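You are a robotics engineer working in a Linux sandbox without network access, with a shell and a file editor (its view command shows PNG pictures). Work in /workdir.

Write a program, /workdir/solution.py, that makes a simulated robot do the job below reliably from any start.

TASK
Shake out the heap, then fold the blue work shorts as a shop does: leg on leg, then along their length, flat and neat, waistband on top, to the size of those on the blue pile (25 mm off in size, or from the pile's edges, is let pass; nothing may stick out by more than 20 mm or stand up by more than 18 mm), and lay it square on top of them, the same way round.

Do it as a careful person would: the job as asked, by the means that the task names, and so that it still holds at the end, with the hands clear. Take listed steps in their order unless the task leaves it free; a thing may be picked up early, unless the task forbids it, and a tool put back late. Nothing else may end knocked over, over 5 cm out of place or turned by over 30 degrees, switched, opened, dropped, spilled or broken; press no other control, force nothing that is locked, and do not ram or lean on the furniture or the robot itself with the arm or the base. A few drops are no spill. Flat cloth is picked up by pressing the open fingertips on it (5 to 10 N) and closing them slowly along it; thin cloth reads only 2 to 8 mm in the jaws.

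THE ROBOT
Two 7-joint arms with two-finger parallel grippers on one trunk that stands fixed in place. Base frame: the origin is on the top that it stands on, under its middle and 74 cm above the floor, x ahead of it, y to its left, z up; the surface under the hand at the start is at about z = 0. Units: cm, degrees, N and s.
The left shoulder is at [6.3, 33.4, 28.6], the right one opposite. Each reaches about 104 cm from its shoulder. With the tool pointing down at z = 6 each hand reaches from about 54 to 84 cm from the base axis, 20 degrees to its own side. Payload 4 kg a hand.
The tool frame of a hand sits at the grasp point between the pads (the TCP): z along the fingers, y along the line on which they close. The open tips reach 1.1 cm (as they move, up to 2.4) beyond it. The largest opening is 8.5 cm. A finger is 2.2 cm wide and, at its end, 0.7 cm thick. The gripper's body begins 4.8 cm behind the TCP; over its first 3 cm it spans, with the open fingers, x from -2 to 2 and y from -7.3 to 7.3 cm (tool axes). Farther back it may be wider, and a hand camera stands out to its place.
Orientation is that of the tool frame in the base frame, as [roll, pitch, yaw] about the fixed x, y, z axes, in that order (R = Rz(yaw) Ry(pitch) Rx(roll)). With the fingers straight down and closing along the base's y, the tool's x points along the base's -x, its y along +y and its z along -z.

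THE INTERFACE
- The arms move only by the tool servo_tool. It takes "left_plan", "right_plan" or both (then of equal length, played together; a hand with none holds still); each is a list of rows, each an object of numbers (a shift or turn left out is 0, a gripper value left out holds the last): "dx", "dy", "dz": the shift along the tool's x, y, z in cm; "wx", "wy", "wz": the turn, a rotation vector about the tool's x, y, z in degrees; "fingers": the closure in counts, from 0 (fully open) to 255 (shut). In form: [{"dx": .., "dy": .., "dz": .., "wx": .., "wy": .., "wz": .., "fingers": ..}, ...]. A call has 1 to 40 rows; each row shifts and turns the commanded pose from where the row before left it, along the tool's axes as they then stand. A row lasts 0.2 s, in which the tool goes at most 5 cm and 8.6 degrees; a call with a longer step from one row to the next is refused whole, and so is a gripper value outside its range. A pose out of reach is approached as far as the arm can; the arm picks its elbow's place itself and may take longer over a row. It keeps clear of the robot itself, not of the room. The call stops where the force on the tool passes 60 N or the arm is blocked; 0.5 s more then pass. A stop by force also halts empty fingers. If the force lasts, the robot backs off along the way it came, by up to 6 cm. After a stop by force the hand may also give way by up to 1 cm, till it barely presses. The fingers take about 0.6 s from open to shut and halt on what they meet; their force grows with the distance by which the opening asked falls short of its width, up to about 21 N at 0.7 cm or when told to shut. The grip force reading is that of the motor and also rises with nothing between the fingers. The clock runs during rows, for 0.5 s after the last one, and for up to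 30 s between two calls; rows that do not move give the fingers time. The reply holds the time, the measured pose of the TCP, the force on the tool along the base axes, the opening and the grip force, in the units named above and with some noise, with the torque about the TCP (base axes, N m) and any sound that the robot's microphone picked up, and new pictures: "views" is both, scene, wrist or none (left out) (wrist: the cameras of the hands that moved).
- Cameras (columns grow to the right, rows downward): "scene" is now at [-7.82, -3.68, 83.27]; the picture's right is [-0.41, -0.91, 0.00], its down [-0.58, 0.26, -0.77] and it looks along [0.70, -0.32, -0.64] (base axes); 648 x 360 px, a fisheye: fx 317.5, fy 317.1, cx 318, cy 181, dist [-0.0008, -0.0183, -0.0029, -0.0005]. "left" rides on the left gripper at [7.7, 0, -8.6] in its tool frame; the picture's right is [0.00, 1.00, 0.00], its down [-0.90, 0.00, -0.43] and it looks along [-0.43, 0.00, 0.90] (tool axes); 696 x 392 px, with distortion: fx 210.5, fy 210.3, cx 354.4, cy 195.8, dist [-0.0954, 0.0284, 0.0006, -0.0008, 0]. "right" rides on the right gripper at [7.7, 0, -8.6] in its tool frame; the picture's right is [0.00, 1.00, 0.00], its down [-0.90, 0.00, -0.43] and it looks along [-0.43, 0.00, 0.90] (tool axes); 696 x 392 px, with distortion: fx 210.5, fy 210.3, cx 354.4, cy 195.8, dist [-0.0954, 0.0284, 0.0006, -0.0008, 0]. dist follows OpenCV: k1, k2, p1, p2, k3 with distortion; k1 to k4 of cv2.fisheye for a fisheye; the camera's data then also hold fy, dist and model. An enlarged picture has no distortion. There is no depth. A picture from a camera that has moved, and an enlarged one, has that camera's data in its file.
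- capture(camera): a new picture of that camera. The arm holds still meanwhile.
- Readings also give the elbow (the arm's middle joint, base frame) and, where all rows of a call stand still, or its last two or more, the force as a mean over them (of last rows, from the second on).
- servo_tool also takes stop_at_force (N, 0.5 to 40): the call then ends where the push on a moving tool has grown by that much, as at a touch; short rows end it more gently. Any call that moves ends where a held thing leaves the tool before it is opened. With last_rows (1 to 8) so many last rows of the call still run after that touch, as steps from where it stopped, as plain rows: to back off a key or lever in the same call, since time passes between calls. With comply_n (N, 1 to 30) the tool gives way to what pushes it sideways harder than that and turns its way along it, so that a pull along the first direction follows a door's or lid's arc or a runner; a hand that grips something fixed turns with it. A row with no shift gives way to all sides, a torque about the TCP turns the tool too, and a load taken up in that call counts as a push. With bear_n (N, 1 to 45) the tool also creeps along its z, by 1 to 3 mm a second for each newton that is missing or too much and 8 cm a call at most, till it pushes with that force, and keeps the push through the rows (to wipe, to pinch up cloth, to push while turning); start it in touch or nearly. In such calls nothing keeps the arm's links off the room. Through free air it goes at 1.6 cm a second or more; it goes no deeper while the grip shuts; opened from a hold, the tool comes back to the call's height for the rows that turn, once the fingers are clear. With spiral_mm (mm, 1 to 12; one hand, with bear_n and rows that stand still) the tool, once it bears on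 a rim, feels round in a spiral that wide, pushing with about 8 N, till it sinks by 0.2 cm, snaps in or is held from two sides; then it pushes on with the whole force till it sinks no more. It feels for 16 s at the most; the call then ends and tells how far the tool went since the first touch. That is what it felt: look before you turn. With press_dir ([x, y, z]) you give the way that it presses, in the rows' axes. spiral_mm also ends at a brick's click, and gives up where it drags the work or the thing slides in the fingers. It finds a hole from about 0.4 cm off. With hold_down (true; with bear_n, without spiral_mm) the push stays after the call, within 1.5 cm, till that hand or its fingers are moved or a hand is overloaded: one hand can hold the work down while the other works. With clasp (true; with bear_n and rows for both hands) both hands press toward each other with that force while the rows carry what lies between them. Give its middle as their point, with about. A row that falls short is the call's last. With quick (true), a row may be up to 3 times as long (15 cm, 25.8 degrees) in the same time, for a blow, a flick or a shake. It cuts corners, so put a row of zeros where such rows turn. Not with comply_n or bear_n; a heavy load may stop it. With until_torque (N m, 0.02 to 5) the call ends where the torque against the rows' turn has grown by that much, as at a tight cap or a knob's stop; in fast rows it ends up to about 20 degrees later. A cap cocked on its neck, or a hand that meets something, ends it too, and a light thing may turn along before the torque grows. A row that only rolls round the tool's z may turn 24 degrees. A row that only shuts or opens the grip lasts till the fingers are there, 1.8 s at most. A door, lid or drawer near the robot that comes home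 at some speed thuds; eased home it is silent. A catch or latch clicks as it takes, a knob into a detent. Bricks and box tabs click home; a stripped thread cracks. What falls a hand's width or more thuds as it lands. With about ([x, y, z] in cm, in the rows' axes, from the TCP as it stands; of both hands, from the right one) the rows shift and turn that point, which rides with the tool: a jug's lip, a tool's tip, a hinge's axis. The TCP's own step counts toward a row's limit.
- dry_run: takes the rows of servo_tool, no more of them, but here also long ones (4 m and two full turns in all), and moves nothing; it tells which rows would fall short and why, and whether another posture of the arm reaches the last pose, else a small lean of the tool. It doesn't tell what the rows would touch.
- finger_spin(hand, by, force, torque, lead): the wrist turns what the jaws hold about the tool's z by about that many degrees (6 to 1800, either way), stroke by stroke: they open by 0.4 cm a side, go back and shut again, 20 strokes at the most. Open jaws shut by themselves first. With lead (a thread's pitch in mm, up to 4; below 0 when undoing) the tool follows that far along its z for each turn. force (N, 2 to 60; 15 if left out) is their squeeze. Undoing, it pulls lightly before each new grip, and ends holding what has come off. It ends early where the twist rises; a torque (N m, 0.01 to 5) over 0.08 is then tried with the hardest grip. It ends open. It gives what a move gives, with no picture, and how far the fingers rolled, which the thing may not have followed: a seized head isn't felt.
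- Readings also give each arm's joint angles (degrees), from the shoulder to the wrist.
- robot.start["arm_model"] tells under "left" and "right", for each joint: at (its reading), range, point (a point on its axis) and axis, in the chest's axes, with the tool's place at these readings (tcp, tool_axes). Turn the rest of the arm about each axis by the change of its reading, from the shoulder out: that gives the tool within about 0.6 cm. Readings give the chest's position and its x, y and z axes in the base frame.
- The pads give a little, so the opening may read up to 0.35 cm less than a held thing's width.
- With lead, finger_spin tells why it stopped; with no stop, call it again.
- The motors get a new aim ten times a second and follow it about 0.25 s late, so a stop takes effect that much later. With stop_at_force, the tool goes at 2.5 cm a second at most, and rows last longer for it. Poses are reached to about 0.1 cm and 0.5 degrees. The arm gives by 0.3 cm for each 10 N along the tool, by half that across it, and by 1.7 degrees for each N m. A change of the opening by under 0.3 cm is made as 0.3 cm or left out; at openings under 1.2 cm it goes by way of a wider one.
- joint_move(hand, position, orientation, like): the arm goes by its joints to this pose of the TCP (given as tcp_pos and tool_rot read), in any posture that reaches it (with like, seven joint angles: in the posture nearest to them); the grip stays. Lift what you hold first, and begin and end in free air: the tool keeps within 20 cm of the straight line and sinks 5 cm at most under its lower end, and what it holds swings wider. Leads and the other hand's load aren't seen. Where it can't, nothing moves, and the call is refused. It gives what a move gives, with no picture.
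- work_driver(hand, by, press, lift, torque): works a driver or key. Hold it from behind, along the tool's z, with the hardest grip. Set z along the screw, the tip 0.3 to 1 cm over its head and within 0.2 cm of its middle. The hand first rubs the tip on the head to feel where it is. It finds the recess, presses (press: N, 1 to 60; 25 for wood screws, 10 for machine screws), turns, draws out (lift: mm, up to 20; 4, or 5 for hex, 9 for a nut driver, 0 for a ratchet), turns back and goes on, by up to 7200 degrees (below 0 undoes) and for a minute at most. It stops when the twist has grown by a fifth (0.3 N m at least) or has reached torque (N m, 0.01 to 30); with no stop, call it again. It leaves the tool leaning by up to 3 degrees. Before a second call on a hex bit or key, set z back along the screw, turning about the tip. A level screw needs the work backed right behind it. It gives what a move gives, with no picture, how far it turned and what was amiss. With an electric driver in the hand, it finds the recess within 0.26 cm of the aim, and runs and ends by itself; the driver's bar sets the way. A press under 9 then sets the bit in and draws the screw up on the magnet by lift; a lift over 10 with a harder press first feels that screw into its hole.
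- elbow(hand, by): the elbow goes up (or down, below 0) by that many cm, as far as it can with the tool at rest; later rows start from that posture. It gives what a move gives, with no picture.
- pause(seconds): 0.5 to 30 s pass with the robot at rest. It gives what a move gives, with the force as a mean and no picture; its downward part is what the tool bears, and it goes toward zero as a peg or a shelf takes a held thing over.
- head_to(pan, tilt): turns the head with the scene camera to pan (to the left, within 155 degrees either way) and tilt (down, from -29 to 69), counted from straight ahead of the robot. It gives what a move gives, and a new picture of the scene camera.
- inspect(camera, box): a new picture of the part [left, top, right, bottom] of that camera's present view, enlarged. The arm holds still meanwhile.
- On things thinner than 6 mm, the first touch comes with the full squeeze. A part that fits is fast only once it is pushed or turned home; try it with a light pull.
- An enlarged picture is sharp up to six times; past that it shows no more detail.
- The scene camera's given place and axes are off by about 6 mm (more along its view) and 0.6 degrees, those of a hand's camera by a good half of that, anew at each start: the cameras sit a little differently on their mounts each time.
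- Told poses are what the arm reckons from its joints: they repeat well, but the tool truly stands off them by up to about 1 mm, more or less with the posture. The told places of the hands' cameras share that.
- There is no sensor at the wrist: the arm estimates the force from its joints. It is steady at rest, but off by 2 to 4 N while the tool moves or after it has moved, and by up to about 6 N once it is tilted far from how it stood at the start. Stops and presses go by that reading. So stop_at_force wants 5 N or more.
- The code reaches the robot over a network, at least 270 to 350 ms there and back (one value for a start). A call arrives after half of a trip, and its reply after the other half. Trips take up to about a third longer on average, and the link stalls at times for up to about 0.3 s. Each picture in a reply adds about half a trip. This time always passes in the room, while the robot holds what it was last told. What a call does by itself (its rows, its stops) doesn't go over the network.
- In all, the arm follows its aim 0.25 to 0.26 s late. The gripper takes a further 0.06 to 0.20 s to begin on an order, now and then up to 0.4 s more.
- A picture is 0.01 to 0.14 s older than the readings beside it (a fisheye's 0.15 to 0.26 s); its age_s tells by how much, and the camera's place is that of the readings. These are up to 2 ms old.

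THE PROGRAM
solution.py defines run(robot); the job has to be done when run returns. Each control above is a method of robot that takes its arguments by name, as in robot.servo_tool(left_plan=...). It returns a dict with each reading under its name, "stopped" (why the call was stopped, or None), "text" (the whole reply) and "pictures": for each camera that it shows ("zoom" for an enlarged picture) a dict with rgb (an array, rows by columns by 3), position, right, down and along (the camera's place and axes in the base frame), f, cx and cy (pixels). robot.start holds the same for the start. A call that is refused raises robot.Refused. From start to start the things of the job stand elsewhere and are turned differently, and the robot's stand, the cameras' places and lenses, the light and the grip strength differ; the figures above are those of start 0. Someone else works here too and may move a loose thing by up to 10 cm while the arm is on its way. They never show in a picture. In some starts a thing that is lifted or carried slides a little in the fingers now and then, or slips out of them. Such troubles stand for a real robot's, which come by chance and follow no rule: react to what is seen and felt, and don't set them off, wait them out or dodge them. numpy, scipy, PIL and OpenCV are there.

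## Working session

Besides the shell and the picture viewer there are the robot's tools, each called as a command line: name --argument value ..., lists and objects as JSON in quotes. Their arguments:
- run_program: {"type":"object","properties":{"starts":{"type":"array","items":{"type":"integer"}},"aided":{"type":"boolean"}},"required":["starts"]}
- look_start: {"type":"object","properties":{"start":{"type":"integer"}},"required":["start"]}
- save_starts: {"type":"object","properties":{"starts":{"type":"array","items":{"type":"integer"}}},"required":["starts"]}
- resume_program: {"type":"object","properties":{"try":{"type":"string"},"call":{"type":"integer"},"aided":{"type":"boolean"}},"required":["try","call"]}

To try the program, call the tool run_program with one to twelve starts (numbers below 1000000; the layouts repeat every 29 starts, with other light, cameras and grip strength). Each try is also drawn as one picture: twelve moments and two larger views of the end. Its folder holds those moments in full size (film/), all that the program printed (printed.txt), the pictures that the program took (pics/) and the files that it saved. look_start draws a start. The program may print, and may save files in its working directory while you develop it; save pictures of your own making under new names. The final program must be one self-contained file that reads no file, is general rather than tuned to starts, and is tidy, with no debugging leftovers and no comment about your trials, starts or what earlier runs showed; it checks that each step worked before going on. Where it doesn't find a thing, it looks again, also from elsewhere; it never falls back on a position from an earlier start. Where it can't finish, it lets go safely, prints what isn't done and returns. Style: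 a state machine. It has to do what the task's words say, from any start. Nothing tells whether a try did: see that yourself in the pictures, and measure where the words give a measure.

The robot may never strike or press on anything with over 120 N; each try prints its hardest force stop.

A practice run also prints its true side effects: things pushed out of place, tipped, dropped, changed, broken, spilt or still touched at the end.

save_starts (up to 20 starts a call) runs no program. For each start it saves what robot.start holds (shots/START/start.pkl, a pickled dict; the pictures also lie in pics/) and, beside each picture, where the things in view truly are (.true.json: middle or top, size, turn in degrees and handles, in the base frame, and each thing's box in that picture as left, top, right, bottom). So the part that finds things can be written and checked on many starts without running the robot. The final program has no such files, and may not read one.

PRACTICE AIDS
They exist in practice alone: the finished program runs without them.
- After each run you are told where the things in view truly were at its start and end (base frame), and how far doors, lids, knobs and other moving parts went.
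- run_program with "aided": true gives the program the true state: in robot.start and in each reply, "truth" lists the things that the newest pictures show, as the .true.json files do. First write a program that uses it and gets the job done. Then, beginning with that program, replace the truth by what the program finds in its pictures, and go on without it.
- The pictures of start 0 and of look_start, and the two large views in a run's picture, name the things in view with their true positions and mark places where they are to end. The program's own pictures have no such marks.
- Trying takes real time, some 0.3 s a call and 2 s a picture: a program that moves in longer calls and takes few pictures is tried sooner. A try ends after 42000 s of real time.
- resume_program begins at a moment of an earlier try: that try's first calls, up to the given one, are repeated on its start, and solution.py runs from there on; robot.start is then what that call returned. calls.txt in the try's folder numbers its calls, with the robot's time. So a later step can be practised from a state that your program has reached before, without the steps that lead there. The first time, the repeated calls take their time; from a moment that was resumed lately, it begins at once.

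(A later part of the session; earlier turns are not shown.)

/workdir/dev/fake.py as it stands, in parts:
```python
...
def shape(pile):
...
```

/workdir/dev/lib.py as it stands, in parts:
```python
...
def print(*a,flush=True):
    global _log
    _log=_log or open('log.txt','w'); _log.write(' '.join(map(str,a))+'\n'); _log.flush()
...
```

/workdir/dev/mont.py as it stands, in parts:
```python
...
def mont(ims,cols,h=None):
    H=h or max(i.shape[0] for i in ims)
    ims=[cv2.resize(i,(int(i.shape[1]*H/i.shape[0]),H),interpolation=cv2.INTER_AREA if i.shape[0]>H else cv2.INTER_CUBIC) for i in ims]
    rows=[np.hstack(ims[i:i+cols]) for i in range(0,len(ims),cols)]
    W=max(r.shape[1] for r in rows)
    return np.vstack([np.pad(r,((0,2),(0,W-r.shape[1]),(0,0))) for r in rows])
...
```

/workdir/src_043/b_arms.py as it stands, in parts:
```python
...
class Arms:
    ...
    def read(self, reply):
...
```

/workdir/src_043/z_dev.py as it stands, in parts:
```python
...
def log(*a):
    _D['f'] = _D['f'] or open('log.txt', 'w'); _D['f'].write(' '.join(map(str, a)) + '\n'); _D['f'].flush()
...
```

```bash
cd /workdir; python3 dev/brief.py 043 | cut -c1-4200
```

```text
## 31 L65.1@65 r:W0+10/0.47 trueL61 | s49.6 | pair@96 l:H0+4/0.6 r:W0+10/0.44 | pair [-20. -26.] [72.5 -6. ] 10.0 0.4 | s52.0 | pair@112 l:H0+4/0.6 r:W0+10/0.44 | s54.1 | pair@143 l:H0+4/0.6 r:H1+3/0.44 | pair [-32.   0.] [ 72.5 -10.5] 10.0 0.0 | s46.0 | pair@158 l:H0+4/0.6 r:H1+3/0.44 | s52.0 | pair@184 l:H0+4/0.6 r:W0+3/0.44 | s54.0 | pair@212 l:H0+3/0.6 r:H1+2/0.39 | SHORT 13.2 time: 220.9 | left_tcp_pos: [52.5, -17.12, 13.98] | left_tool_ro | SHORT 13.1 time: 224.6 | left_tcp_pos: [52.42, -17.32, 14.0] | left_tool_ro | SHORT 13.1 time: 227.5 | left_tcp_pos: [52.43, -17.31, 13.99] | left_tool_r | SHORT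 13.1 time: 228.5 | left_tcp_pos: [52.43, -17.31, 13.99] | left_tool_r | SETBACK an arm can't get where it should | L61.2@250 r:H1+2/0.39 trueL68 | s54.0 | pair@281 l:H0+3/0.31 r:H1+2/0.39 | whang@298 l:W1+2/0.36 r:W0+3/0.68 | open@312 open0.89 top4.6 | NOTE ends 0.8 [46.25,45.25] w 37.2 | NOTE gap 8.5 at 42.6 1.0 | NOTE gap 4.2 at 42.6 1.6 | hhang@371 l:W1+16/0.65 r:H1+23/0.36 | NOTE halved 0.089 [ 19.2 -13.9] -40.0 area 1086 seam [0.126 3.58  4.06 ] | halved@382 open0.46 top3.9 | SHORT 2.8 time: 422.1 | left_tcp_pos: [52.4, -13.13, 2.75] | left_tool_rot: | SHORT 3.3 time: 423.2 | left_tcp_pos: [52.49, -12.65, 2.63] | left_tool_rot | SETBACK a move was stopped: stopped in row 1 (left hand): the arm was block | L51.6@459 l:W1+14/0.81 trueL52 | L48.8@474 l:W1+13/0.75 trueL52 | L50.8@491 l:W1+13/0.75 trueL51 | L62.3@518 r:H1+3/0.36 trueL67 | s54.0 | pair@550 l:H0+3/0.31 r:H1+3/0.36 | whang@572 l:W1+2/0.44 r:W0+3/0.6 | open@584 open0.9 top4.9 | NOTE ends 0.1 [45.75,45] w 36.6 | NOTE gap 9.8 at 42.3 0.0 | NOTE gap 7.0 at 42.3 0.2 | NOTE gap 2.8 at 42.3 0.9 | hhang@655 l:W1+16/0.68 r:H1+23/0.47 | NOTE halved 0.098 [ 17.9 -14.4] -39.3 area 1066 seam [0.122 4.06  3.74 ] | halved@664 open0.45 top3.8 | SHORT 4.9 time: 688.6 | left_tcp_pos: [36.75, 53.6, 31.39] | left_tool_rot: | SHORT 2.6 time: 694.1 | left_tcp_pos: [51.0, -14.59, 3.83] | left_tool_rot: | SETBACK a move was stopped: stopped in row 1 (left hand): the arm was block
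## 32 L54.9@62 r:W1+8/0.65 trueL61 | s53.9 | pair@92 l:H1+3/0.36 r:W1+7/0.59 | s42.5 | pair@120 l:H1+3/0.36 r:W0+3/0.53 | s53.9 | pair@147 l:H0+3/0.71 r:W0+3/0.53 | s50.4 | pair@177 l:H0+3/0.68 r:H1+8/0.53 | s53.1 | pair@201 l:H0+3/0.65 r:W0+4/0.68 | L69.2@221 r:W0+4/0.68 trueL62 | s53.9 | pair@253 l:H0+2/0.36 r:W0+4/0.65 | s53.9 | pair@287 l:H0+2/0.36 r:H1+3/0.44 | pair [-36.   0.] [ 75.5 -16.5] 0.0 0.0 | s46.0 | pair@302 l:H0+2/0.36 r:H1+3/0.44 | s53.9 | pair@338 l:H0+2/0.36 r:W0+3/0.59 | s53.9 | pair@367 l:H0+2/0.36 r:H1+3/0.36 | pair [-32.   0.] [ 75.5 -16.5] 0.0 0.0 | s46.0 | pair@383 l:H0+2/0.36 r:H1+3/0.36 | s53.9 | pair@416 l:H0+2/0.36 r:W0+3/0.65 | L70.9@435 l:H0+2/0.36 trueL68 | s53.9 | pair@473 l:H0+2/0.36 r:H1+8/0.53 | pair [-27.   0.] [ 75.5 -16.5] 0.0 0.0 | s46.0 | pair@488 l:H0+2/0.36 r:H1+8/0.48 | s44.1 | pair@520 l:H0+2/0.36 r:W1+7/0.65 | s53.9 | pair@546 l:H1+1/0.44 r:W1+6/0.65 | s53.8 | pair@579 l:H1+1/0.44 r:H0+1/0.59 | whang@596 l:H1+51/1.63 r:W1+56/1.48 | open@608 open0.56 top5.4 | SETBACK the waistband isn't where it was laid | L61.2@638 r:H0+8/0.77 trueL59 | s48.5 | pair@668 l:W0+4/0.53 r:H0+7/0.68 | s54.1 | pair@693 l:H1+2/0.77 r:H0+8/0.65 | pair [-30.   0.] [ 75.5 -16.5] 0.0 0.0 | s46.0 | pair@708 l:H1+3/0.77 r:H0+8/0.65 | s44.2 | pair@734 l:H1+3/0.24 r:W0+3/0.59
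## 34 L52.1@61 r:W0+10/0.51 trueL62 | s53.9 | pair@97 l:H0+4/0.37 r:W0+9/0.51 | s50.1 | pair@123 l:H0+4/0.37 r:H1+19/0.41 | s52.5 | pair@156 l:H0+4/0.37 r:W0+3/0.44 | s54.0 | pair@186 l:H0+4/0.37 r:H1+3/0.41 | pair [-35.   0.] [ 75.5 -16.5] 0.0 0.0 | s46.0 | pair@207 l:H0+4/0.37 r:H1+3/0.41 | whang@230 l:W1+1/0.48 r:W0+3/0.48 | open@242 open0.82 top5.6 | NOTE ends 2.0 [46.5,44.5] w 35.7 | NOTE gap 6.2 at 41.9 2.1 | NOTE gap 1.8 at 41.9 2.0 | hhang@279 l:W1+16/0.82 r:H0+26/0.41 | NOTE halved 0.063 [ 20.9 -14.2] -33.1 area 1088 seam [0.121 3.74  4.7  ] | halved@289 open0.46 top4.0 | fhang@335 l:H0+20/0.85 r:W1+23/0.68 | FINAL placed own [[14.9,3.9],[12.7,6.8],[1.1,13.7],[2.5,10.5],[-14.7,14.6]] z [3.4,4.4,4.2,4.5] top 7.6 quad [[8.6,-14.2],[14.7,4.2],[-15.5,14.6],[-16.3,-9.8]] | FINAL placed own [[15,3.9],[12.7,6.9],[1.1,13.6],[2.3,10.9],[-15.1,14.4]] z [3.4,4.2,4,4.4] top 6.4 quad [[8.4,-14.9],[12.7,6.9],[-16.1,14.5],[-15.9,-10.5]] | NOTE done [-16.1 -14.4] [15.8 14.8] seam [0.106 2.78  3.74 ] | FINAL final own [[15.1,3.9],[12.6,6.9],[1.1,13.5],[2.4,10.8],[-14.9,14.3]] z [3.4,4.4,4.1,4.4] top 6.2 quad [[8.5,-14.9],[15.1,3.9],[-15.9,14.4],[-16,-10.8]]
## 36 L52.5@59 r:W1+7/0.43 trueL58 | s53.6 | pair@90 l:H1+3/0.41 r:W1+8/0.43 | pair [-20.   0.] [72.5 -9. ] 30.0 2.7 | s53.8 | pair@107 l:H1+3/0.41 r:W1+8/0.43 | s40.6 | pair@135 l:H1+3/0.41 r:W0+2/0.24 | s53.9 | pair@164 l:H0+4/0.48 r:W0+2/0.24 | s46.1 | pair@190 l:H0+4/0.48 r:H1+3/0.36 | pair [-33.   0.] [71. -9.] 10.0 0.3 | s45.8 | pair@204 l:H0+4/0.43 r:H1+3/0.36 | s51.0 | pair@233 l:H0+4/0.43 r:W0+3/0.6 | L54.0@253 l:H0+4/0.43 trueL56 | L52.2@269 l:H0+4/0.41 trueL56 | s53.1 | pair@297 l:H0+5/0.41 r:W0+3/0.53 | s51.6 | pair@328 l:H0+5/0.41 r:H1+2/0.53 | pair [-22.   0.] [68.  -7.5] 30.0 2.2 | s51.8 | pair@344 l:H0+6/0.41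 r:H1+2/0.48 | pair [-24.   0.] [69.5 -6. ] 30.0 1.2 | s46.0 | pair@360 l:H0+5/0.41 r:H1+2/0.48 | s50.4 | pair@392 l:H0+6/0.41 r:W0+3/0.53 | s37.5 | pair@417 l:H1+1/0.31 r:W0+3/0.53 | s53.8 | pair@443 l:H0+1/0.6 r:W0+3/0.48 | L71.0@461 l:H0+1/0.53 trueL64 | L68.6@477 l:H0+1/0.43 trueL65 | s53.9 | pair@508 l:H0+1/0.41 r:W0+3/0.53 | s53.9 | pair@533 l:H0+1/0.36 r:H1+2/0.43 | whang@551 l:W1+3/0.91 r:W0+3/0.65 | open@563 open0.86 top5.5 | NOTE ends 0.1 [45.25,45.25] w 35.8 | NOTE gap 8.2 at 42.1 -0.5 | NOTE gap 5.0 at 42.1 0.0 | NOTE gap 1.0 at 42.1 0.5 | hhang@610 l:W1+16/0.43 r:H0+23/0.36 | NOTE halved 0.078 [ 20.1 -15.7] -38.7 area 1064 seam [0.103 3.58  5.18 ] | halved@620 open0.44 top4.3 | SHORT 1.7 time: 652.5 | left_tcp_pos: [52.62, -14.19, 2.75] | left_tool_rot | SETBACK a move was stopped: stopped in row 1 (left hand): the arm was block | L47.9@692 l:W1+12/0.65 trueL54 | L51.4@720 r:H1+1/0.36 trueL54
## 41 SETBACK the right hand doesn't hold the cloth | L68.1@92 l:W0+5/0.43 trueL64 | s50.9 | pair@124 l:W0+5/0.43 r:H0+1/0.4 | pair [-9. -7.] [ 63.5 -31.5] 0.0 3.8 | s52.8 | pair@143 l:W0+5/0.43 r:H0+1/0.4 | s54.0 | pair@178 l:H1+1/0.36 r:H0+2/0.4 | whang@199 l:W0+3/0.43 r:W1+2/0.29 | open@210 open0.89 top5.5 | NOTE ends -0.6 [45.5,44.5] w 36.3 | NOTE gap 8.2 at 41.9 -1.0 | NOTE gap 3.5 at 41.9 -1.2 | hhang@269 l:W1+16/0.47 r:H0+22/0.36 | NOTE halved 0.070 [ 13.7 -13.9] -63.1 area 1114 seam [0.097 5.5   4.22 ] | halved@280 open0.46 top3.4 | SETBACK a move was stopped: stopped in row 14 (left hand): the arm was bloc | L61.5@321 r:H1+2/0.61 trueL44 | s37.8 | pair@347 l:W1+2/0.72 r:H1+2/0.47 | pair [-12.  -4.] [ 62.  -31.5] 0.0 4.2 | s37.5 | pair@362 l:W1+2/0.72 r:H1+2/0.43 | pair [-16.   0.] [ 60.5 -33. ] 0.0 14.1 | s37.3 | pair@378 l:W1+2/0.72 r:H1+2/0.43 | SETBACK the right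 hand doesn't hold the cloth | L46.4@402 l:W1+2/0.72 trueL48 | L47.6@418 l:W1+1/0.72 trueL48 | L44.5@432 l:W1+1/0.68 trueL48 | L43.5@463 r:H0+14/0.47 trueL47 | L52.2@499 l:W0+4/0.61 trueL62 | s54.1 | pair@530 l:W0+4/0.58 r:H0+2/0.29 | s54.0 | pair@555 l:H1+1/0.43 r:H0+2/0.29 | whang@573 l:W0+3/0.47 r:W1+2/0.43 | open@584 open0.81 top6.2 | NOTE ends 0.8 [45.25,44.25] w 36.5 | NOTE gap 10.0 at 41.6 1.0 | NOTE gap 6.2 at 41.6 0.9 | NOTE gap 2.2 at 41.6 1.5 | hhang@635 l:W0+17/0.47 r:H1+23/0.47 | NOTE halved 0.086 [ 14.5 -14.7] -58.3 area 1185 seam [0.091 4.86  4.06 ] | halved@644 open0.49 top3.7 | SHORT 11.3 time: 651.5 | left_tcp_pos: [48.95, -22.04, 14.49] | left_tool_r | SHORT 9.5 time: 653.4 | left_tcp_pos: [48.63, -22.48, 12.81] | left_tool_ro | SHORT 5.0 time: 654.7 | left_tcp_pos: [48.27, -23.29, 8.35] | left_tool_rot | SHORT 3.9 time: 655.9 | left_tcp_pos: [48.16, -23.49, 7.32] | left_tool_rot | SHORT 81.4 time: 667.2 | left_tcp_pos: [49.01, -23.04, 10.6] | left_tool_ro | SHORT 80.9 time: 671.2 | left_tcp_pos: [49.01, -23.04, 13.27] | left_tool_r | SHORT 12.2 time: 680.0 | left_tcp_pos: [48.11, -21.75, 15.11] | left_tool_r | SHORT 12.2 time: 681.7 | left_tcp_pos: [48.12, -21.73, 15.08] | left_tool_r | SHORT 11.5 time: 682.7 | left_tcp_pos: [47.91, -21.96, 14.46] | left_tool_r | SHORT 9.5 time: 683.9 | left_tcp_pos: [47.69, -22.58, 12.59] | left_tool_ro | SETBACK an arm can't get where it should | L54.3@719 r:H0+3/0.47 trueL44
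## 42 L60.9@57 r:W0+10/0.56 trueL59 | s50.5 | pair@88 l:H0+3/0.43 r:W0+9/0.56 | s54.0 | pair@113 l:H0+2/0.43 | s53.9 | pair@141 l:H1+14/0.4 | s54.0 | pair@169 l:H0+2/0.4 | s49.6 | SETBACK the shorts aren't where they were laid | L69.1@221 l:H0+2/0.4 trueL69 | s54.1 | pair@250 l:H0+2/0.4 r:H1+3/0.47 | pair [-37.   0.] [68.  -4.5] 20.0 1.2 | s46.0 | pair@265 l:H0+2/0.4 r:H1+3/0.47 | whang@286 l:W1+2/0.43 r:W0+2/0.47 | open@297 open0.9 top5.6 | NOTE ends 1.0 [46.5,45.5] w 36.9 | NOTE gap 7.5 at 42.9 1.0 | NOTE gap 3.2 at 42.9 1.1 | hhang@334 l:W1+17/0.65 r:H0+25/0.4 | NOTE halved 0.071 [ 17.2 -18.1] -33.2 area 1171 seam [0.11 4.06 5.5 ] | halved@345 open0.49 top3.9 | fhang@365 l:H0+18/0.68 r:W1+26/0.43 | FINAL placed own [[14.9,4.3],[12.7,7.5],[2.7,12.5],[3.3,11.4],[-14.4,12.9]] z [3.3,5.4,4.4,6.8] top 7.5 quad [[11.3,-13.6],[14,6.9],[-14.7,13.1],[-15.5,-10.3]] | FINAL placed own [[15.1,4.4],[12.5,7.5],[2.9,12.8],[3.7,12.2],[-15.3,13.2]] z [3.4,5.2,3.8,5] top 6.6 quad [[11.3,-13.6],[13.7,6.8],[-15.6,13.3],[-15.9,-10.1]] | SETBACK a move was stopped: stopped in row 23 (left hand): the force on the | SETBACK the shorts aren't in sight | SETBACK the shorts aren't in sight | SETBACK the shorts aren't in sight | SETBACK the shorts aren't in sight | SETBACK the shorts aren't in sight | SETBACK the shorts aren't in sight | SETBACK the shorts aren't in sight | SETBACK the shorts aren't in sight | SETBACK the shorts aren't in sight | SETBACK the shorts aren't in sight
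## 43 L60.6@56 r:W0+9/0.68 trueL59 | s49.0 | pair@88 l:H0+3/0.48 r:W0+9/0.64 | s54.1 | pair@115 l:H0+3/0.48 r:H1+2/0.77 | whang@134 l:W1+3/0.44 r:W0+3/0.97 | open@144 open0.91 top5.1 | NOTE ends 2.1 [46,45.25] w 37.0 | NOTE gap 6.0 at 42.5 2.1 | NOTE gap 1.5 at 42.5 2.6 | hhang@179 l:W1+17/0.99 r:H0+24/0.44 | NOTE halved 0.110 [ 21.5 -13.9] -35.9 area 1213 seam [0.119 3.74  3.74 ] | halved@190 open0.51 top3.5 | fhang@210 l:H0+18/0.84 r:W0+28/0.68 | FINAL placed own [[14.4,4.6],[-5.8,14.9],[-4.3,16.2],[3.2,12.9],[-14.6,13.8]] z [3.4,0.1,4.7,4.2] top 7.3 quad [[-15.6,-11.2],[13.7,-11.7],[15.4,4.7],[-18.4,13.7]] | FINAL placed own [[14.4,4.9],[-5.8,15],[-5.1,15.9],[2.4,13.3],[-15.9,13.7]] z [3.4,0.1,4.5,3.8] top 6.6 quad [[-16.1,-12],[13.7,-11.6],[15.7,4.9],[-19,13.5]] | NOTE done [-18.2 -13.5] [16.  15.9] seam [0.128 3.42  3.1  ] | FINAL final own [[14.7,4.8],[-5.8,15],[-5.3,16.1],[2.3,13.4],[-16.2,13.6]] z [3.4,0.1,4.1,3.9] top 6.2 quad [[-16.1,-12.1],[13.8,-11.7],[15.9,4.9],[-19.2,13.4]] | L65.6@347 l:W1+4/0.4 trueL66 | s53.8 | pair@378 l:W1+4/0.35 r:H1+3/0.48 | s53.9 | pair@413 l:H0+3/0.35 r:H1+3/0.48 | pair [-28.   0.] [72.5 -3. ] 30.0 0.3 | s46.1 | pair@429 l:H0+3/0.35 r:H1+3/0.48 | SHORT 11.3 time: 438.1 | left_tcp_pos: [43.98, -10.45, 13.94] | left_tool_r | SHORT 11.1 time: 441.2 | left_tcp_pos: [43.86, -10.6, 13.78] | left_tool_ro | SHORT 11.2 time: 443.6 | left_tcp_pos: [43.86, -10.59, 13.78] | left_tool_r | SHORT 11.1 time: 445.8 | left_tcp_pos: [43.86, -10.6, 13.78] | left_tool_ro | SETBACK an arm can't get where it should | L52.5@468 r:H1+3/0.48 trueL62 | s53.9 | pair@500 l:H0+2/0.79 r:H1+3/0.48 | s35.6 | pair@527 l:H0+2/0.79 r:W0+2/0.59 | s54.0 | pair@555 l:H0+2/0.77 r:H1+3/0.4 | s42.7 | pair@578 l:H0+2/0.77 r:W0+4/0.79 | s53.9 | pair@609 l:H0+2/0.77 r:H1+3/0.2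 | L71.0@629 r:H1+3/0.2 trueL69 | s54.0 | pair@664 l:H0+3/0.48 r:H1+2/0.2 | whang@689 l:W1+3/0.48 r:W0+3/0.44 | open@702 open0.87 top4.2 | NOTE ends 0.5 [44.5,44.5] w 37.0 | NOTE gap 8.8 at 41.4 0.6 | NOTE gap 4.8 at 41.4 0.8 | NOTE gap 2.5 at 41.4 1.2 | hhang@772 l:W0+16/0.53 r:H0+24/0.4 | NOTE halved 0.108 [ 20.6 -12.3] -41.3 area 1037 seam [0.12 3.58 4.06] | halved@781 open0.43 top4.7 | SHORT 73.1 time: 823.8 | left_tcp_pos: [54.12, -14.19, 14.61] | left_tool_r | SHORT 1.9 time: 826.8 | left_tcp_pos: [38.77, 55.84, 29.86] | left_tool_rot | SHORT 30.9 time: 847.9 | left_tcp_pos: [43.42, -0.31, 35.6] | left_tool_rot | SETBACK a move was stopped: stopped in row 1 (left hand): the arm was block | SHORT 1.4 time: 856.2 | left_tcp_pos: [43.72, -0.82, 39.63] | left_tool_rot
## 44 L49.6@57 r:W1+6/0.49 trueL59 | L62.4@82 l:H1+2/0.53 trueL68 | s53.8 | pair@118 l:H1+2/0.49 r:H0+3/0.4 | s53.9 | pair@145 l:H1+2/0.49 r:W1+2/0.89 | s54.1 | pair@174 l:H1+2/0.43 r:H0+2/0.79 | s53.9 | pair@197 l:H1+2/0.43 r:W1+2/0.73 | s53.9 | pair@222 l:H1+2/0.4 r:H0+1/0.69 | L71.0@241 l:H1+2/0.4 trueL68 | s54.0 | pair@274 l:H1+2/0.4 r:H0+2/0.43 | whang@295 l:W0+2/0.59 r:W1+1/0.53 | open@307 open0.88 top4.1 | NOTE ends 1.0 [45.25,44.5] w 37.1 | NOTE gap 8.8 at 41.8 0.9 | NOTE gap 5.8 at 41.8 1.2 | NOTE gap 1.2 at 41.8 1.9 | hhang@352 l:W1+17/0.63 r:H1+23/0.69 | NOTE halved 0.095 [ 19.5 -14.1] -32.7 area 1196 seam [0.086 5.18  4.22 ] | halved@363 open0.49 top3.5 | fhang@382 l:H1+19/0.96 r:W1+28/0.76 | FINAL placed own [[-12.7,17.3],[14.2,4.9],[4,13],[-7.7,17],[-14.8,13.6]] z [0.2,3.8,3.2,4] top 6.6 quad [[12.3,-13.4],[15,5.9],[-14.8,18.1],[-16,-11.9]] | FINAL placed own [[-12.9,17],[14,5],[3.4,13.6],[-8.2,17.1],[-15.6,13.6]] z [0.2,3.6,3.2,4] top 6.0 quad [[12.4,-13.2],[14.8,6],[-16.9,16.3],[-16.1,-12.5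]] | NOTE done [-21.4 -13.8] [15.7 16.7] seam [0.064 5.02  3.42 ] | FINAL final own [[-13,17],[14.1,4.9],[3.4,13.6],[-8.5,17.1],[-16,13.6]] z [0.2,3.6,3.2,4.1] top 5.9 quad [[12.5,-13.2],[14.8,6],[-16.9,16.3],[-15.9,-12.7]] | L70.7@511 l:W0+4/0.26 trueL65 | s51.6 | pair@546 l:W0+5/0.26 r:H0+3/0.53 | s40.3 | pair@573 l:W0+4/0.26 r:H1+10/0.33 | s54.0 | pair@599 l:W0+4/0.26 r:H0+2/0.4 | s53.9 | pair@631 l:H1+1/0.36 r:H0+2/0.4 | s53.9 | pair@657 l:W0+0/0.69 r:H0+2/0.4 | pair [-18.  21.] [ 72.5 -18. ] 20.0 0.0 | s53.9 | pair@673 l:W0+0/0.69 r:H0+2/0.4 | L64.1@692 r:H0+2/0.4 trueL68 | s53.9 | pair@725 l:H1+1/0.33 r:H0+2/0.4 | whang@747 l:W0+2/0.4 r:W1+3/0.99 | open@758 open0.85 top4.7 | NOTE ends 1.0 [45,46] w 36.3 | NOTE gap 8.8 at 42.4 0.4 | NOTE gap 6.5 at 42.4 0.6 | NOTE gap 2.0 at 42.4 1.1 | hhang@805 l:W1+16/0.76 r:H1+24/0.4 | NOTE halved 0.102 [ 18.9 -14.6] -30.5 area 1200 seam [0.095 4.86  4.22 ] | halved@815 open0.5 top3.8 | fhang@834 l:H1+18/0.92 r:W1+27/0.69 | FINAL placed own [[-6.8,17.7],[14,4.9],[3.5,12.7],[-4,15.4],[-13.6,13.9]] z [1.1,3.8,4.1,4.3] top 7.2 quad [[12,-13.3],[14.3,6],[-16.3,13.9],[-16.9,-11.1]] | FINAL placed own [[-6.9,17.7],[14,4.9],[4,12.6],[-4.3,15.1],[-14.3,13.3]] z [1.1,3.7,3.6,4.3] top 6.5 quad [[12.5,-13.5],[14.4,6.1],[-17.2,13.5],[-17.1,-12]] | NOTE done [-18.2 -13.8] [15.  15.6] seam [0.064 5.5   4.38 ] | FINAL final own [[-6.9,17.7],[14,4.9],[4,12.8],[-4.5,15.4],[-14.4,13.2]] z [1.1,3.7,3.7,3.7] top 6.3 quad [[12.5,-13.6],[14.4,6],[-17.3,13.2],[-17.1,-12.2]]
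## 46 L58.7@62 r:W0+10/0.59 trueL60 | s50.7 | pair@98 l:H0+3/0.49 r:W0+7/0.59 | s54.0 | pair@122 l:H0+3/0.43 r:H1+1/0.52 | SETBACK a move was stopped: stopped in row 12 (left hand): the force on the | L52.7@159 r:W1+7/0.52 trueL59 | s53.5 | pair@189 l:H1+1/0.59 r:W1+8/0.52 | SETBACK the right hand doesn't hold the cloth | L62.1@223 l:H1+1/0.52 trueL66 | s53.9 | pair@261 l:H1+1/0.49 r:H0+5/0.59 | whang@283 l:W0+3/0.85 r:W1+2/0.36 | open@294 open0.91 top4.9 | NOTE ends 0.0 [47,45.25] w 36.0 | NOTE gap 7.5 at 42.6 -0.2 | NOTE gap 3.2 at 42.6 0.1 | hhang@332 l:W0+17/0.49 r:H0+24/0.49 | NOTE halved 0.080 [ 19.5 -14.6] -31.6 area 1181 seam [0.095 5.18  4.22 ] | halved@343 open0.5 top3.0 | fhang@360 l:H1+19/0.59 r:W1+27/0.68 | FINAL placed own [[11.4,7.7],[14.2,3.8],[3,12.6],[2,12.5],[-14.9,13.7]] z [3.6,4.7,5.9,4.2] top 6.8 quad [[10.3,-13.4],[14.7,3.9],[-15.2,13.8],[-16.8,-10.8]] | FINAL placed own [[11.4,7.5],[14.1,3.9],[3,12.7],[2.8,12.1],[-14.9,13.3]] z [3.5,4.4,5.1,3.9] top 5.9 quad [[10.2,-14.3],[11.4,8.1],[-15.5,13.7],[-17.1,-10.9]] | NOTE done [-16.5 -14.3] [15.9 12.5] seam [0.09 5.98 4.86] | FINAL final own [[11.7,7.4],[14.2,4],[3.1,12.6],[2.9,12.1],[-14.9,13.2]] z [3.7,4.5,5.1,3.8] top 5.6 quad [[10.4,-14.3],[10.7,8.9],[-15.4,13.6],[-17,-11]]
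## 49 L47.9@64 r:W1+7/0.44 trueL59 | L58.9@93 l:H1+3/0.37 trueL66 | L59.6@108 l:H1+3/0.37 trueL67 | s53.9 | pair@142 l:H1+3/0.37 r:W1+3/0.41 | s53.9 | pair@175 l:H1+3/0.37 r:H0+3/0.41 | pair [-39.   0.] [ 68. -18.] 10.0 1.1 | s45.9 | pair@190 l:H1+3/0.37 r:H0+3/0.41 | s54.0 | pair@220 l:H1+3/0.31 r:W1+3/0.48 | s54.0 | pair@248 l:H1+3/0.31 r:H0+2/0.27 | pair [-37.   0.] [ 68. -18.] 10.0 1.1 | s45.9 | pair@263 l:H1+3/0.31 r:H0+2/0.27 | whang@287 l:W0+3/0.61 r:W1+3/0.99 | open@299 open0.89 top4.9 | NOTE ends 1.2 [45.75,44.5] w 36.7 | NOTE gap 9.8 at 41.9 1.9 | NOTE gap 5.2 at 41.9 1.8 | NOTE gap 1.8 at 41.9 2.1 | hhang@347 l:W1+17/0.68 r:H1+24/0.37 | NOTE halved 0.069 [13.4 23.3] -68.9 area 1012 seam [0.086 5.18  3.58 ] | halved@358 open0.45 top7.0 | fhang@385 l:H1+19/0.51 r:W1+28/0.75 | FINAL placed own [[12.6,5.6],[14.8,3.2],[3.2,13.3],[0.8,13.1],[-16,13.8]] z [4.7,3.4,4.5,3.4] top 6.7 quad [[12.1,-13.4],[13.6,5.1],[-16,13.8],[-15.8,-11.5]] | FINAL placed own [[12.7,5.6],[15,2.9],[3.2,13.4],[0.7,13.1],[-16.4,13.9]] z [4.3,3.4,3.9,3.3] top 5.7 quad [[12.2,-13.4],[13.6,4.9],[-16.4,13.9],[-15.5,-12.9]] | NOTE done [-16.4 -14.4] [15.4 13.6] seam [0.09 5.34 3.74] | FINAL final own [[12.9,5.4],[15,2.9],[3.4,13.3],[0.7,13],[-16.1,13.8]] z [4.3,3.4,3.9,3.3] top 5.5 quad [[11,-14.6],[13.8,4.8],[-16.1,13.8],[-15.4,-13]]
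## 51 L59.1@57 r:H0+19/0.28 trueL61 | s53.8 | pair@92 l:H1+2/0.36 r:H0+17/0.28 | whang@110 l:W0+3/0.52 r:W1+2/0.41 | open@122 open0.89 top6.3 | NOTE ends 0.1 [45.25,46] w 37.0 | NOTE gap 7.5 at 42.5 -0.1 | NOTE gap 2.5 at 42.5 -0.1 | hhang@157 l:H0+24/0.43 r:W0+17/0.48 | NOTE halved 0.064 [ 29.5 -23.1] 24.3 area 1130 seam [0.082 5.18  4.86 ] | halved@167 open0.49 top3.4 | fhang@184 l:H0+20/0.69 r:W1+27/0.84 | FINAL placed own [[9.6,1.5],[12.6,-1.6],[3,7.2],[-0.2,8.1],[-14.9,10.1]] z [4.2,4.1,5,3.8] top 7.3 quad [[-20.1,-13.6],[7.8,-19.2],[13.3,-1.6],[-15.1,10]] | FINAL placed own [[9.9,1.5],[13.2,-1.9],[3.2,7.3],[0,8],[-15.6,9.8]] z [3.8,3.5,4.1,3.4] top 6.0 quad [[-20.1,-13.7],[7.8,-20.2],[13.4,-1.8],[-15.6,9.8]] | NOTE done [-16.1 -15.1] [16.6 13.9] seam [0.103 5.02  5.18 ] | FINAL final own [[13.3,6.3],[16.6,2.8],[6.6,11.8],[3.1,12.3],[-12.2,13.7]] z [3.8,3.1,3.9,3.4] top 5.6 quad [[-15.6,-10.9],[11.9,-15.7],[16.9,3],[-12.2,13.7]]
## 54 L45.2@61 l:W1+2/0.97 trueL53 | L54.5@87 r:H1+1/0.53 trueL64 | s53.9 | pair@123 l:H0+2/0.44 r:H1+1/0.53 | whang@144 l:W1+2/0.53 r:W0+3/0.27 | open@155 open0.86 top5.4 | NOTE ends 1.1 [47.5,45.75] w 36.9 | NOTE gap 9.8 at 43.1 1.0 | NOTE gap 5.2 at 43.1 1.1 | NOTE gap 1.2 at 43.1 1.2 | hhang@197 l:H0+24/0.4 r:W0+18/1.05 | NOTE halved 0.091 [ 45.2 -18.3] 42.6 area 1192 seam [0.118 3.58  4.06 ] | halved@208 open0.5 top3.5 | fhang@232 l:H0+20/0.44 r:W0+28/0.67 | FINAL placed own [[14.3,4],[-5,13.9],[-7.3,13.9],[5.7,9.5],[-12.7,11.5]] z [3.5,2.9,3.4,4] top 8.0 quad [[-14.3,-14.1],[13.2,-14.8],[15.6,4],[-15.7,11.5]] | FINAL placed own [[14,4],[-6,14],[-7.7,13.9],[5.6,9.6],[-12.7,11.2]] z [3.5,3.1,3.4,3.4] top 7.2 quad [[-15.1,-14.8],[12.9,-15.8],[15.3,4.1],[-16.3,11]] | NOTE done [-16.8 -14.5] [14.9 15. ] seam [0.12 4.54 4.7 ] | FINAL final own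 [[14.1,4],[-5.6,14.5],[-8.2,14.2],[6.6,8.6],[-12.1,11.3]] z [3.4,3.2,3.5,3.4] top 6.6 quad [[-15.1,-14.8],[13,-16.1],[15.4,4.1],[-16,11.3]]
```

```bash
cd /workdir; cat dev/pairs.py; cat dev/mont.py; cat > /tmp/t5.py <<'E'
import re,glob,json,numpy as np,sys
N=['H0','H1','W0','W1']; out=[]
for d in sorted(glob.glob('/workdir/runs/043_start*')):
    L=open(d+'/log.txt').read().split('\n'); pics=sorted(glob.glob(d+'/v*_pair.jpg'),key=lambda f:int(f.split('/v')[-1].split('_')[0])); k=0
    for i,l in enumerate(L):
        if l.startswith('show pair'):
            C=np.array(json.loads(L[i+1][5:].split(' neck')[0])); g=[]
            for h,p,w in re.findall(r'\| ([lr]) (\[[^]]*\]) F\S+ w([\d.]+)',l):
                p=np.array(json.loads(p))[:3]; kk=np.linalg.norm(C-p,axis=1); g.append(N[kk.argmin()]+'+%.0f'%kk.min())
            if g[0][0]==g[1][0]=='H':
                info=[x for x in L[i-3:i] if x.startswith(('band','  width'))]; sp=[x for x in L[:i] if x.startswith('span')][-1]
                print(pics[k][14:],g,sp,info,L[i+2][:20]); out.append(pics[k])
            k+=1
open('/tmp/files','w').write(' '.join(out))
E
python3 /tmp/t5.py
```

```text
"""Pair views with both hems in hand."""
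import glob,re,json,sys,numpy as np
N=['H0','H1','W0','W1']
for d in sorted(sum([glob.glob(f'runs/{n}_start*') for n in sys.argv[1:]],[])):
    L=open(d+'/log.txt').read().split('\n'); files=sorted(glob.glob(d+'/v*_pair.jpg')); k=0
    for i,l in enumerate(L):
        if l.startswith('show pair'):
            f=files[k]; k+=1
            C=np.array(json.loads(L[i+1][5:].split(' neck')[0])); g=[]
            for h,p,w in re.findall(r'\| ([lr]) (\[[^]]*\]) F\S+ w([\d.]+)',l):
                p=np.array(json.loads(p))[:3]; q=np.linalg.norm(C-p,axis=1); g.append((N[q.argmin()],round(q.min())))
            if sorted(x[0] for x in g)==['H0','H1'] and max(x[1] for x in g)<12:
                nxt=[x for x in L[i:i+6] if x.startswith('==')]
                print(f,g,'trueW %.1f'%np.linalg.norm(C[2,:2]-C[3,:2]),L[i-2] if L[i-2].startswith('band') else '',L[i-1],nxt[:1])
import sys,cv2,numpy as np,re
def mont(ims,cols,h=None):
    H=h or max(i.shape[0] for i in ims)
    ims=[cv2.resize(i,(int(i.shape[1]*H/i.shape[0]),H),interpolation=cv2.INTER_AREA if i.shape[0]>H else cv2.INTER_CUBIC) for i in ims]
    rows=[np.hstack(ims[i:i+cols]) for i in range(0,len(ims),cols)]
    W=max(r.shape[1] for r in rows)
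    return np.vstack([np.pad(r,((0,2),(0,W-r.shape[1]),(0,0))) for r in rows])
if __name__=='__main__':
    cols=int(sys.argv[1]); h=int(sys.argv[2]); ims=[]
    for f in sys.argv[3:]:
        i=cv2.imread(f); i=cv2.resize(i,(int(i.shape[1]*h/i.shape[0]),h),interpolation=cv2.INTER_AREA if i.shape[0]>h else cv2.INTER_CUBIC)
        m=re.search(r'start(\d+)',f)
        cv2.putText(i,(m.group(1)+' ' if m else '')+f.split('/')[-1][:-4],(3,14),0,0.5,(0,255,255),1); ims.append(i)
    cv2.imwrite('/workdir/dev/m.png',mont(ims,cols,h))
043_start31/v04_pair.jpg ['H0+4', 'H1+3'] span 54.1 ['band 32.3', '  width 30.9 turns [19. 68.] off -16 whole False'] pair [-32.   0.] [ 7
043_start31/v05_pair.jpg ['H0+4', 'H1+3'] span 46.0 ['band 25.9', '  width 29.6 turns [11. 68.] off -18 whole False'] == take_apex
043_start31/v07_pair.jpg ['H0+3', 'H1+2'] span 54.0 ['band 6.7'] == take_apex
043_start31/v09_pair.jpg ['H0+3', 'H1+2'] span 54.0 ['band 34.7', '  width 36.9 turns [61. 69.] off -1 whole True'] == lay_open
043_start31/v19_pair.jpg ['H0+3', 'H1+3'] span 54.0 ['band 33.5', '  width 35.9 turns [67. 81.] off 7 whole True'] == lay_open
043_start32/v05_pair.jpg ['H0+3', 'H1+8'] span 50.4 ['band 14.5', '  width 18.4 turns [46. 68.] off -8 whole False'] == take_apex
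043_start32/v09_pair.jpg ['H0+2', 'H1+3'] span 53.9 ['band 30.5', '  width 32.6 turns [71. 77.] off -5 whole False'] pair [-36.   0.] [ 7
043_start32/v10_pair.jpg ['H0+2', 'H1+3'] span 46.0 ['band 29.9', '  width 33.0 turns [75. 74.] off -7 whole False'] == take_apex
043_start32/v12_pair.jpg ['H0+2', 'H1+3'] span 53.9 ['band 20.7', '  width 22.6 turns [44. 73.] off -25 whole False'] pair [-32.   0.] [ 7
043_start32/v13_pair.jpg ['H0+2', 'H1+3'] span 46.0 ['band 22.4', '  width 24.2 turns [51. 79.] off -14 whole False'] == take_apex
043_start32/v16_pair.jpg ['H0+2', 'H1+8'] span 53.9 ['band 27.8', '  width 28.1 turns [29. 65.] off 21 whole False'] pair [-27.   0.] [ 7
043_start32/v17_pair.jpg ['H0+2', 'H1+8'] span 46.0 ['band 28.4', '  width 30.4 turns [28. 66.] off 19 whole False'] == take_apex
043_start32/v20_pair.jpg ['H1+1', 'H0+1'] span 53.8 ['band 33.3', '  width 35.5 turns [69. 72.] off -0 whole True'] == lay_open
043_start32/v25_pair.jpg ['H1+2', 'H0+8'] span 54.1 ['band 16.4', '  width 17.8 turns [66. 27.] off 28 whole False'] pair [-30.   0.] [ 7
043_start32/v26_pair.jpg ['H1+3', 'H0+8'] span 46.0 ['band 15.6', '  width 16.8 turns [59. 44.] off 17 whole False'] == take_apex
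043_start34/v03_pair.jpg ['H0+4', 'H1+19'] span 50.1 ['band 15.5', '  width 18.3 turns [57. 54.] off -5 whole False'] == take_apex
043_start34/v05_pair.jpg ['H0+4', 'H1+3'] span 54.0 ['band 26.1', '  width 34.6 turns [26. 57.] off -3 whole False'] pair [-35.   0.] [ 7
043_start34/v06_pair.jpg ['H0+4', 'H1+3'] span 46.0 ['band 32.3', '  width 35.0 turns [56. 54.] off -2 whole True'] == lay_open
043_start36/v06_pair.jpg ['H0+4', 'H1+3'] span 46.1 ['band 16.4', '  width 18.8 turns [50. 67.] off -13 whole False'] pair [-33.   0.] [71
043_start36/v07_pair.jpg ['H0+4', 'H1+3'] span 45.8 ['band 18.7', '  width 20.5 turns [52. 62.] off -11 whole False'] == take_apex
043_start36/v12_pair.jpg ['H0+5', 'H1+2'] span 51.6 ['band 19.9', '  width 21.6 turns [53. 72.] off -4 whole False'] pair [-22.   0.] [68
043_start36/v13_pair.jpg ['H0+6', 'H1+2'] span 51.8 ['band 20.8', '  width 22.0 turns [54. 78.] off -9 whole False'] pair [-24.   0.] [69
043_start36/v14_pair.jpg ['H0+5', 'H1+2'] span 46.0 ['band 21.1', '  width 22.6 turns [54. 71.] off -7 whole False'] == take_apex
043_start36/v21_pair.jpg ['H0+1', 'H1+2'] span 53.9 ['band 32.8', '  width 34.6 turns [49. 77.] off 4 whole True'] == lay_open
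043_start41/v04_pair.jpg ['H1+1', 'H0+2'] span 54.0 ['band 35.6', '  width 37.7 turns [76. 72.] off -2 whole True'] == lay_open
043_start41/v20_pair.jpg ['H1+1', 'H0+2'] span 54.0 ['band 35.0', '  width 37.1 turns [77. 72.] off -5 whole True'] == lay_open
043_start42/v03_pair.jpg ['H0+2', 'H1+49'] span 54.0 ['band 12.8', '  width 20.6 turns [49. 44.] off -15 whole False'] == take_apex
043_start42/v04_pair.jpg ['H1+14', 'H1+49'] span 53.9 ['band 4.4'] == take_apex
043_start42/v05_pair.jpg ['H0+2', 'H0+52'] span 54.0 ['band 11.8', '  width 30.2 turns [55. 71.] off 3 whole False'] == take_apex
043_start42/v07_pair.jpg ['H0+2', 'H1+3'] span 54.1 ['band 30.6', '  width 33.8 turns [51. 79.] off 3 whole False'] pair [-37.   0.] [68
043_start42/v08_pair.jpg ['H0+2', 'H1+3'] span 46.0 ['band 35.2', '  width 36.4 turns [60. 78.] off 6 whole True'] == lay_open
043_start43/v03_pair.jpg ['H0+3', 'H1+2'] span 54.1 ['band 34.5', '  width 36.8 turns [50. 71.] off -18 whole True'] == lay_open
043_start43/v16_pair.jpg ['H0+3', 'H1+3'] span 53.9 ['band 24.7', '  width 26.0 turns [56. 42.] off 16 whole False'] pair [-28.   0.] [72
043_start43/v17_pair.jpg ['H0+3', 'H1+3'] span 46.1 ['band 25.9', '  width 27.4 turns [70. 42.] off 24 whole False'] == take_apex
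043_start43/v19_pair.jpg ['H0+2', 'H1+3'] span 53.9 ['band 0.0'] == take_apex
043_start43/v21_pair.jpg ['H0+2', 'H1+3'] span 54.0 ['band 0.0'] == take_apex
043_start43/v23_pair.jpg ['H0+2', 'H1+3'] span 53.9 ['band 0.0'] == take_apex
043_start43/v25_pair.jpg ['H0+3', 'H1+2'] span 54.0 ['band 34.6', '  width 36.9 turns [61. 61.] off -9 whole True'] == lay_open
043_start44/v03_pair.jpg ['H1+2', 'H0+3'] span 53.8 ['band 7.3'] == take_apex
043_start44/v05_pair.jpg ['H1+2', 'H0+2'] span 54.1 ['band 8.1', '  width 16.6 turns [ 8. 69.] off -30 whole False'] == take_apex
043_start44/v07_pair.jpg ['H1+2', 'H0+1'] span 53.9 ['band 6.0'] == take_apex
043_start44/v09_pair.jpg ['H1+2', 'H0+2'] span 54.0 ['band 35.4', '  width 37.3 turns [62. 68.] off 7 whole True'] == lay_open
043_start44/v25_pair.jpg ['H1+1', 'H0+2'] span 53.9 ['band 6.7'] == take_apex
043_start44/v29_pair.jpg ['H1+1', 'H0+2'] span 53.9 ['band 33.0', '  width 35.4 turns [53. 70.] off -4 whole True'] == lay_open
043_start46/v03_pair.jpg ['H0+3', 'H1+1'] span 54.0 ['band 34.7', '  width 36.9 turns [45. 68.] off -14 whole True'] == lay_open
043_start46/v07_pair.jpg ['H1+1', 'H0+5'] span 53.9 ['band 34.9', '  width 36.2 turns [66. 72.] off 15 whole True'] == lay_open
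043_start49/v05_pair.jpg ['H1+3', 'H0+3'] span 53.9 ['band 29.9', '  width 30.6 turns [29. 73.] off -1 whole False'] pair [-39.   0.] [ 6
043_start49/v06_pair.jpg ['H1+3', 'H0+3'] span 45.9 ['band 31.8', '  width 33.6 turns [34. 69.] off -1 whole False'] == take_apex
043_start49/v08_pair.jpg ['H1+3', 'H0+2'] span 54.0 ['band 28.9', '  width 32.0 turns [40. 65.] off -11 whole False'] pair [-37.   0.] [ 6
043_start49/v09_pair.jpg ['H1+3', 'H0+2'] span 45.9 ['band 32.1', '  width 35.5 turns [71. 64.] off -9 whole True'] == lay_open
043_start51/v02_pair.jpg ['H1+2', 'H0+17'] span 53.8 ['band 35.5', '  width 37.2 turns [78. 57.] off 24 whole True'] == lay_open
043_start54/v04_pair.jpg ['H0+2', 'H1+1'] span 53.9 ['band 35.6', '  width 37.4 turns [73. 69.] off 1 whole True'] == lay_open
```

```bash
cd /workdir; cat > /tmp/crop.py <<'E'
import sys,cv2,re,numpy as np; sys.path.insert(0,'/workdir/dev'); from mont import mont
ims=[]
for a in sys.argv[3:]:
    st,n=a.split(':'); import glob; f=glob.glob(f'/workdir/runs/{sys.argv[1]}_start{st}/v{int(n):02d}_*.jpg')[0]; i=cv2.imread(f); H=i.shape[0]; m=int(H*0.06); i=cv2.resize(i[m:H-m,m:i.shape[1]-m],(320,320),interpolation=cv2.INTER_AREA)
    cv2.putText(i,a,(3,14),0,0.5,(0,255,255),1); ims.append(i)
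cv2.imwrite('/workdir/dev/m.png',mont(ims,int(sys.argv[2])))
E
python3 /tmp/crop.py 043 6 31:4 31:5 31:7 32:9 32:10 32:12 32:16 32:20 32:21 32:22 36:6 36:12 43:16 43:19 43:21 43:23 44:3 44:5 44:7 44:25 49:5 49:6 49:8 42:7
```

```text
(no output)
```

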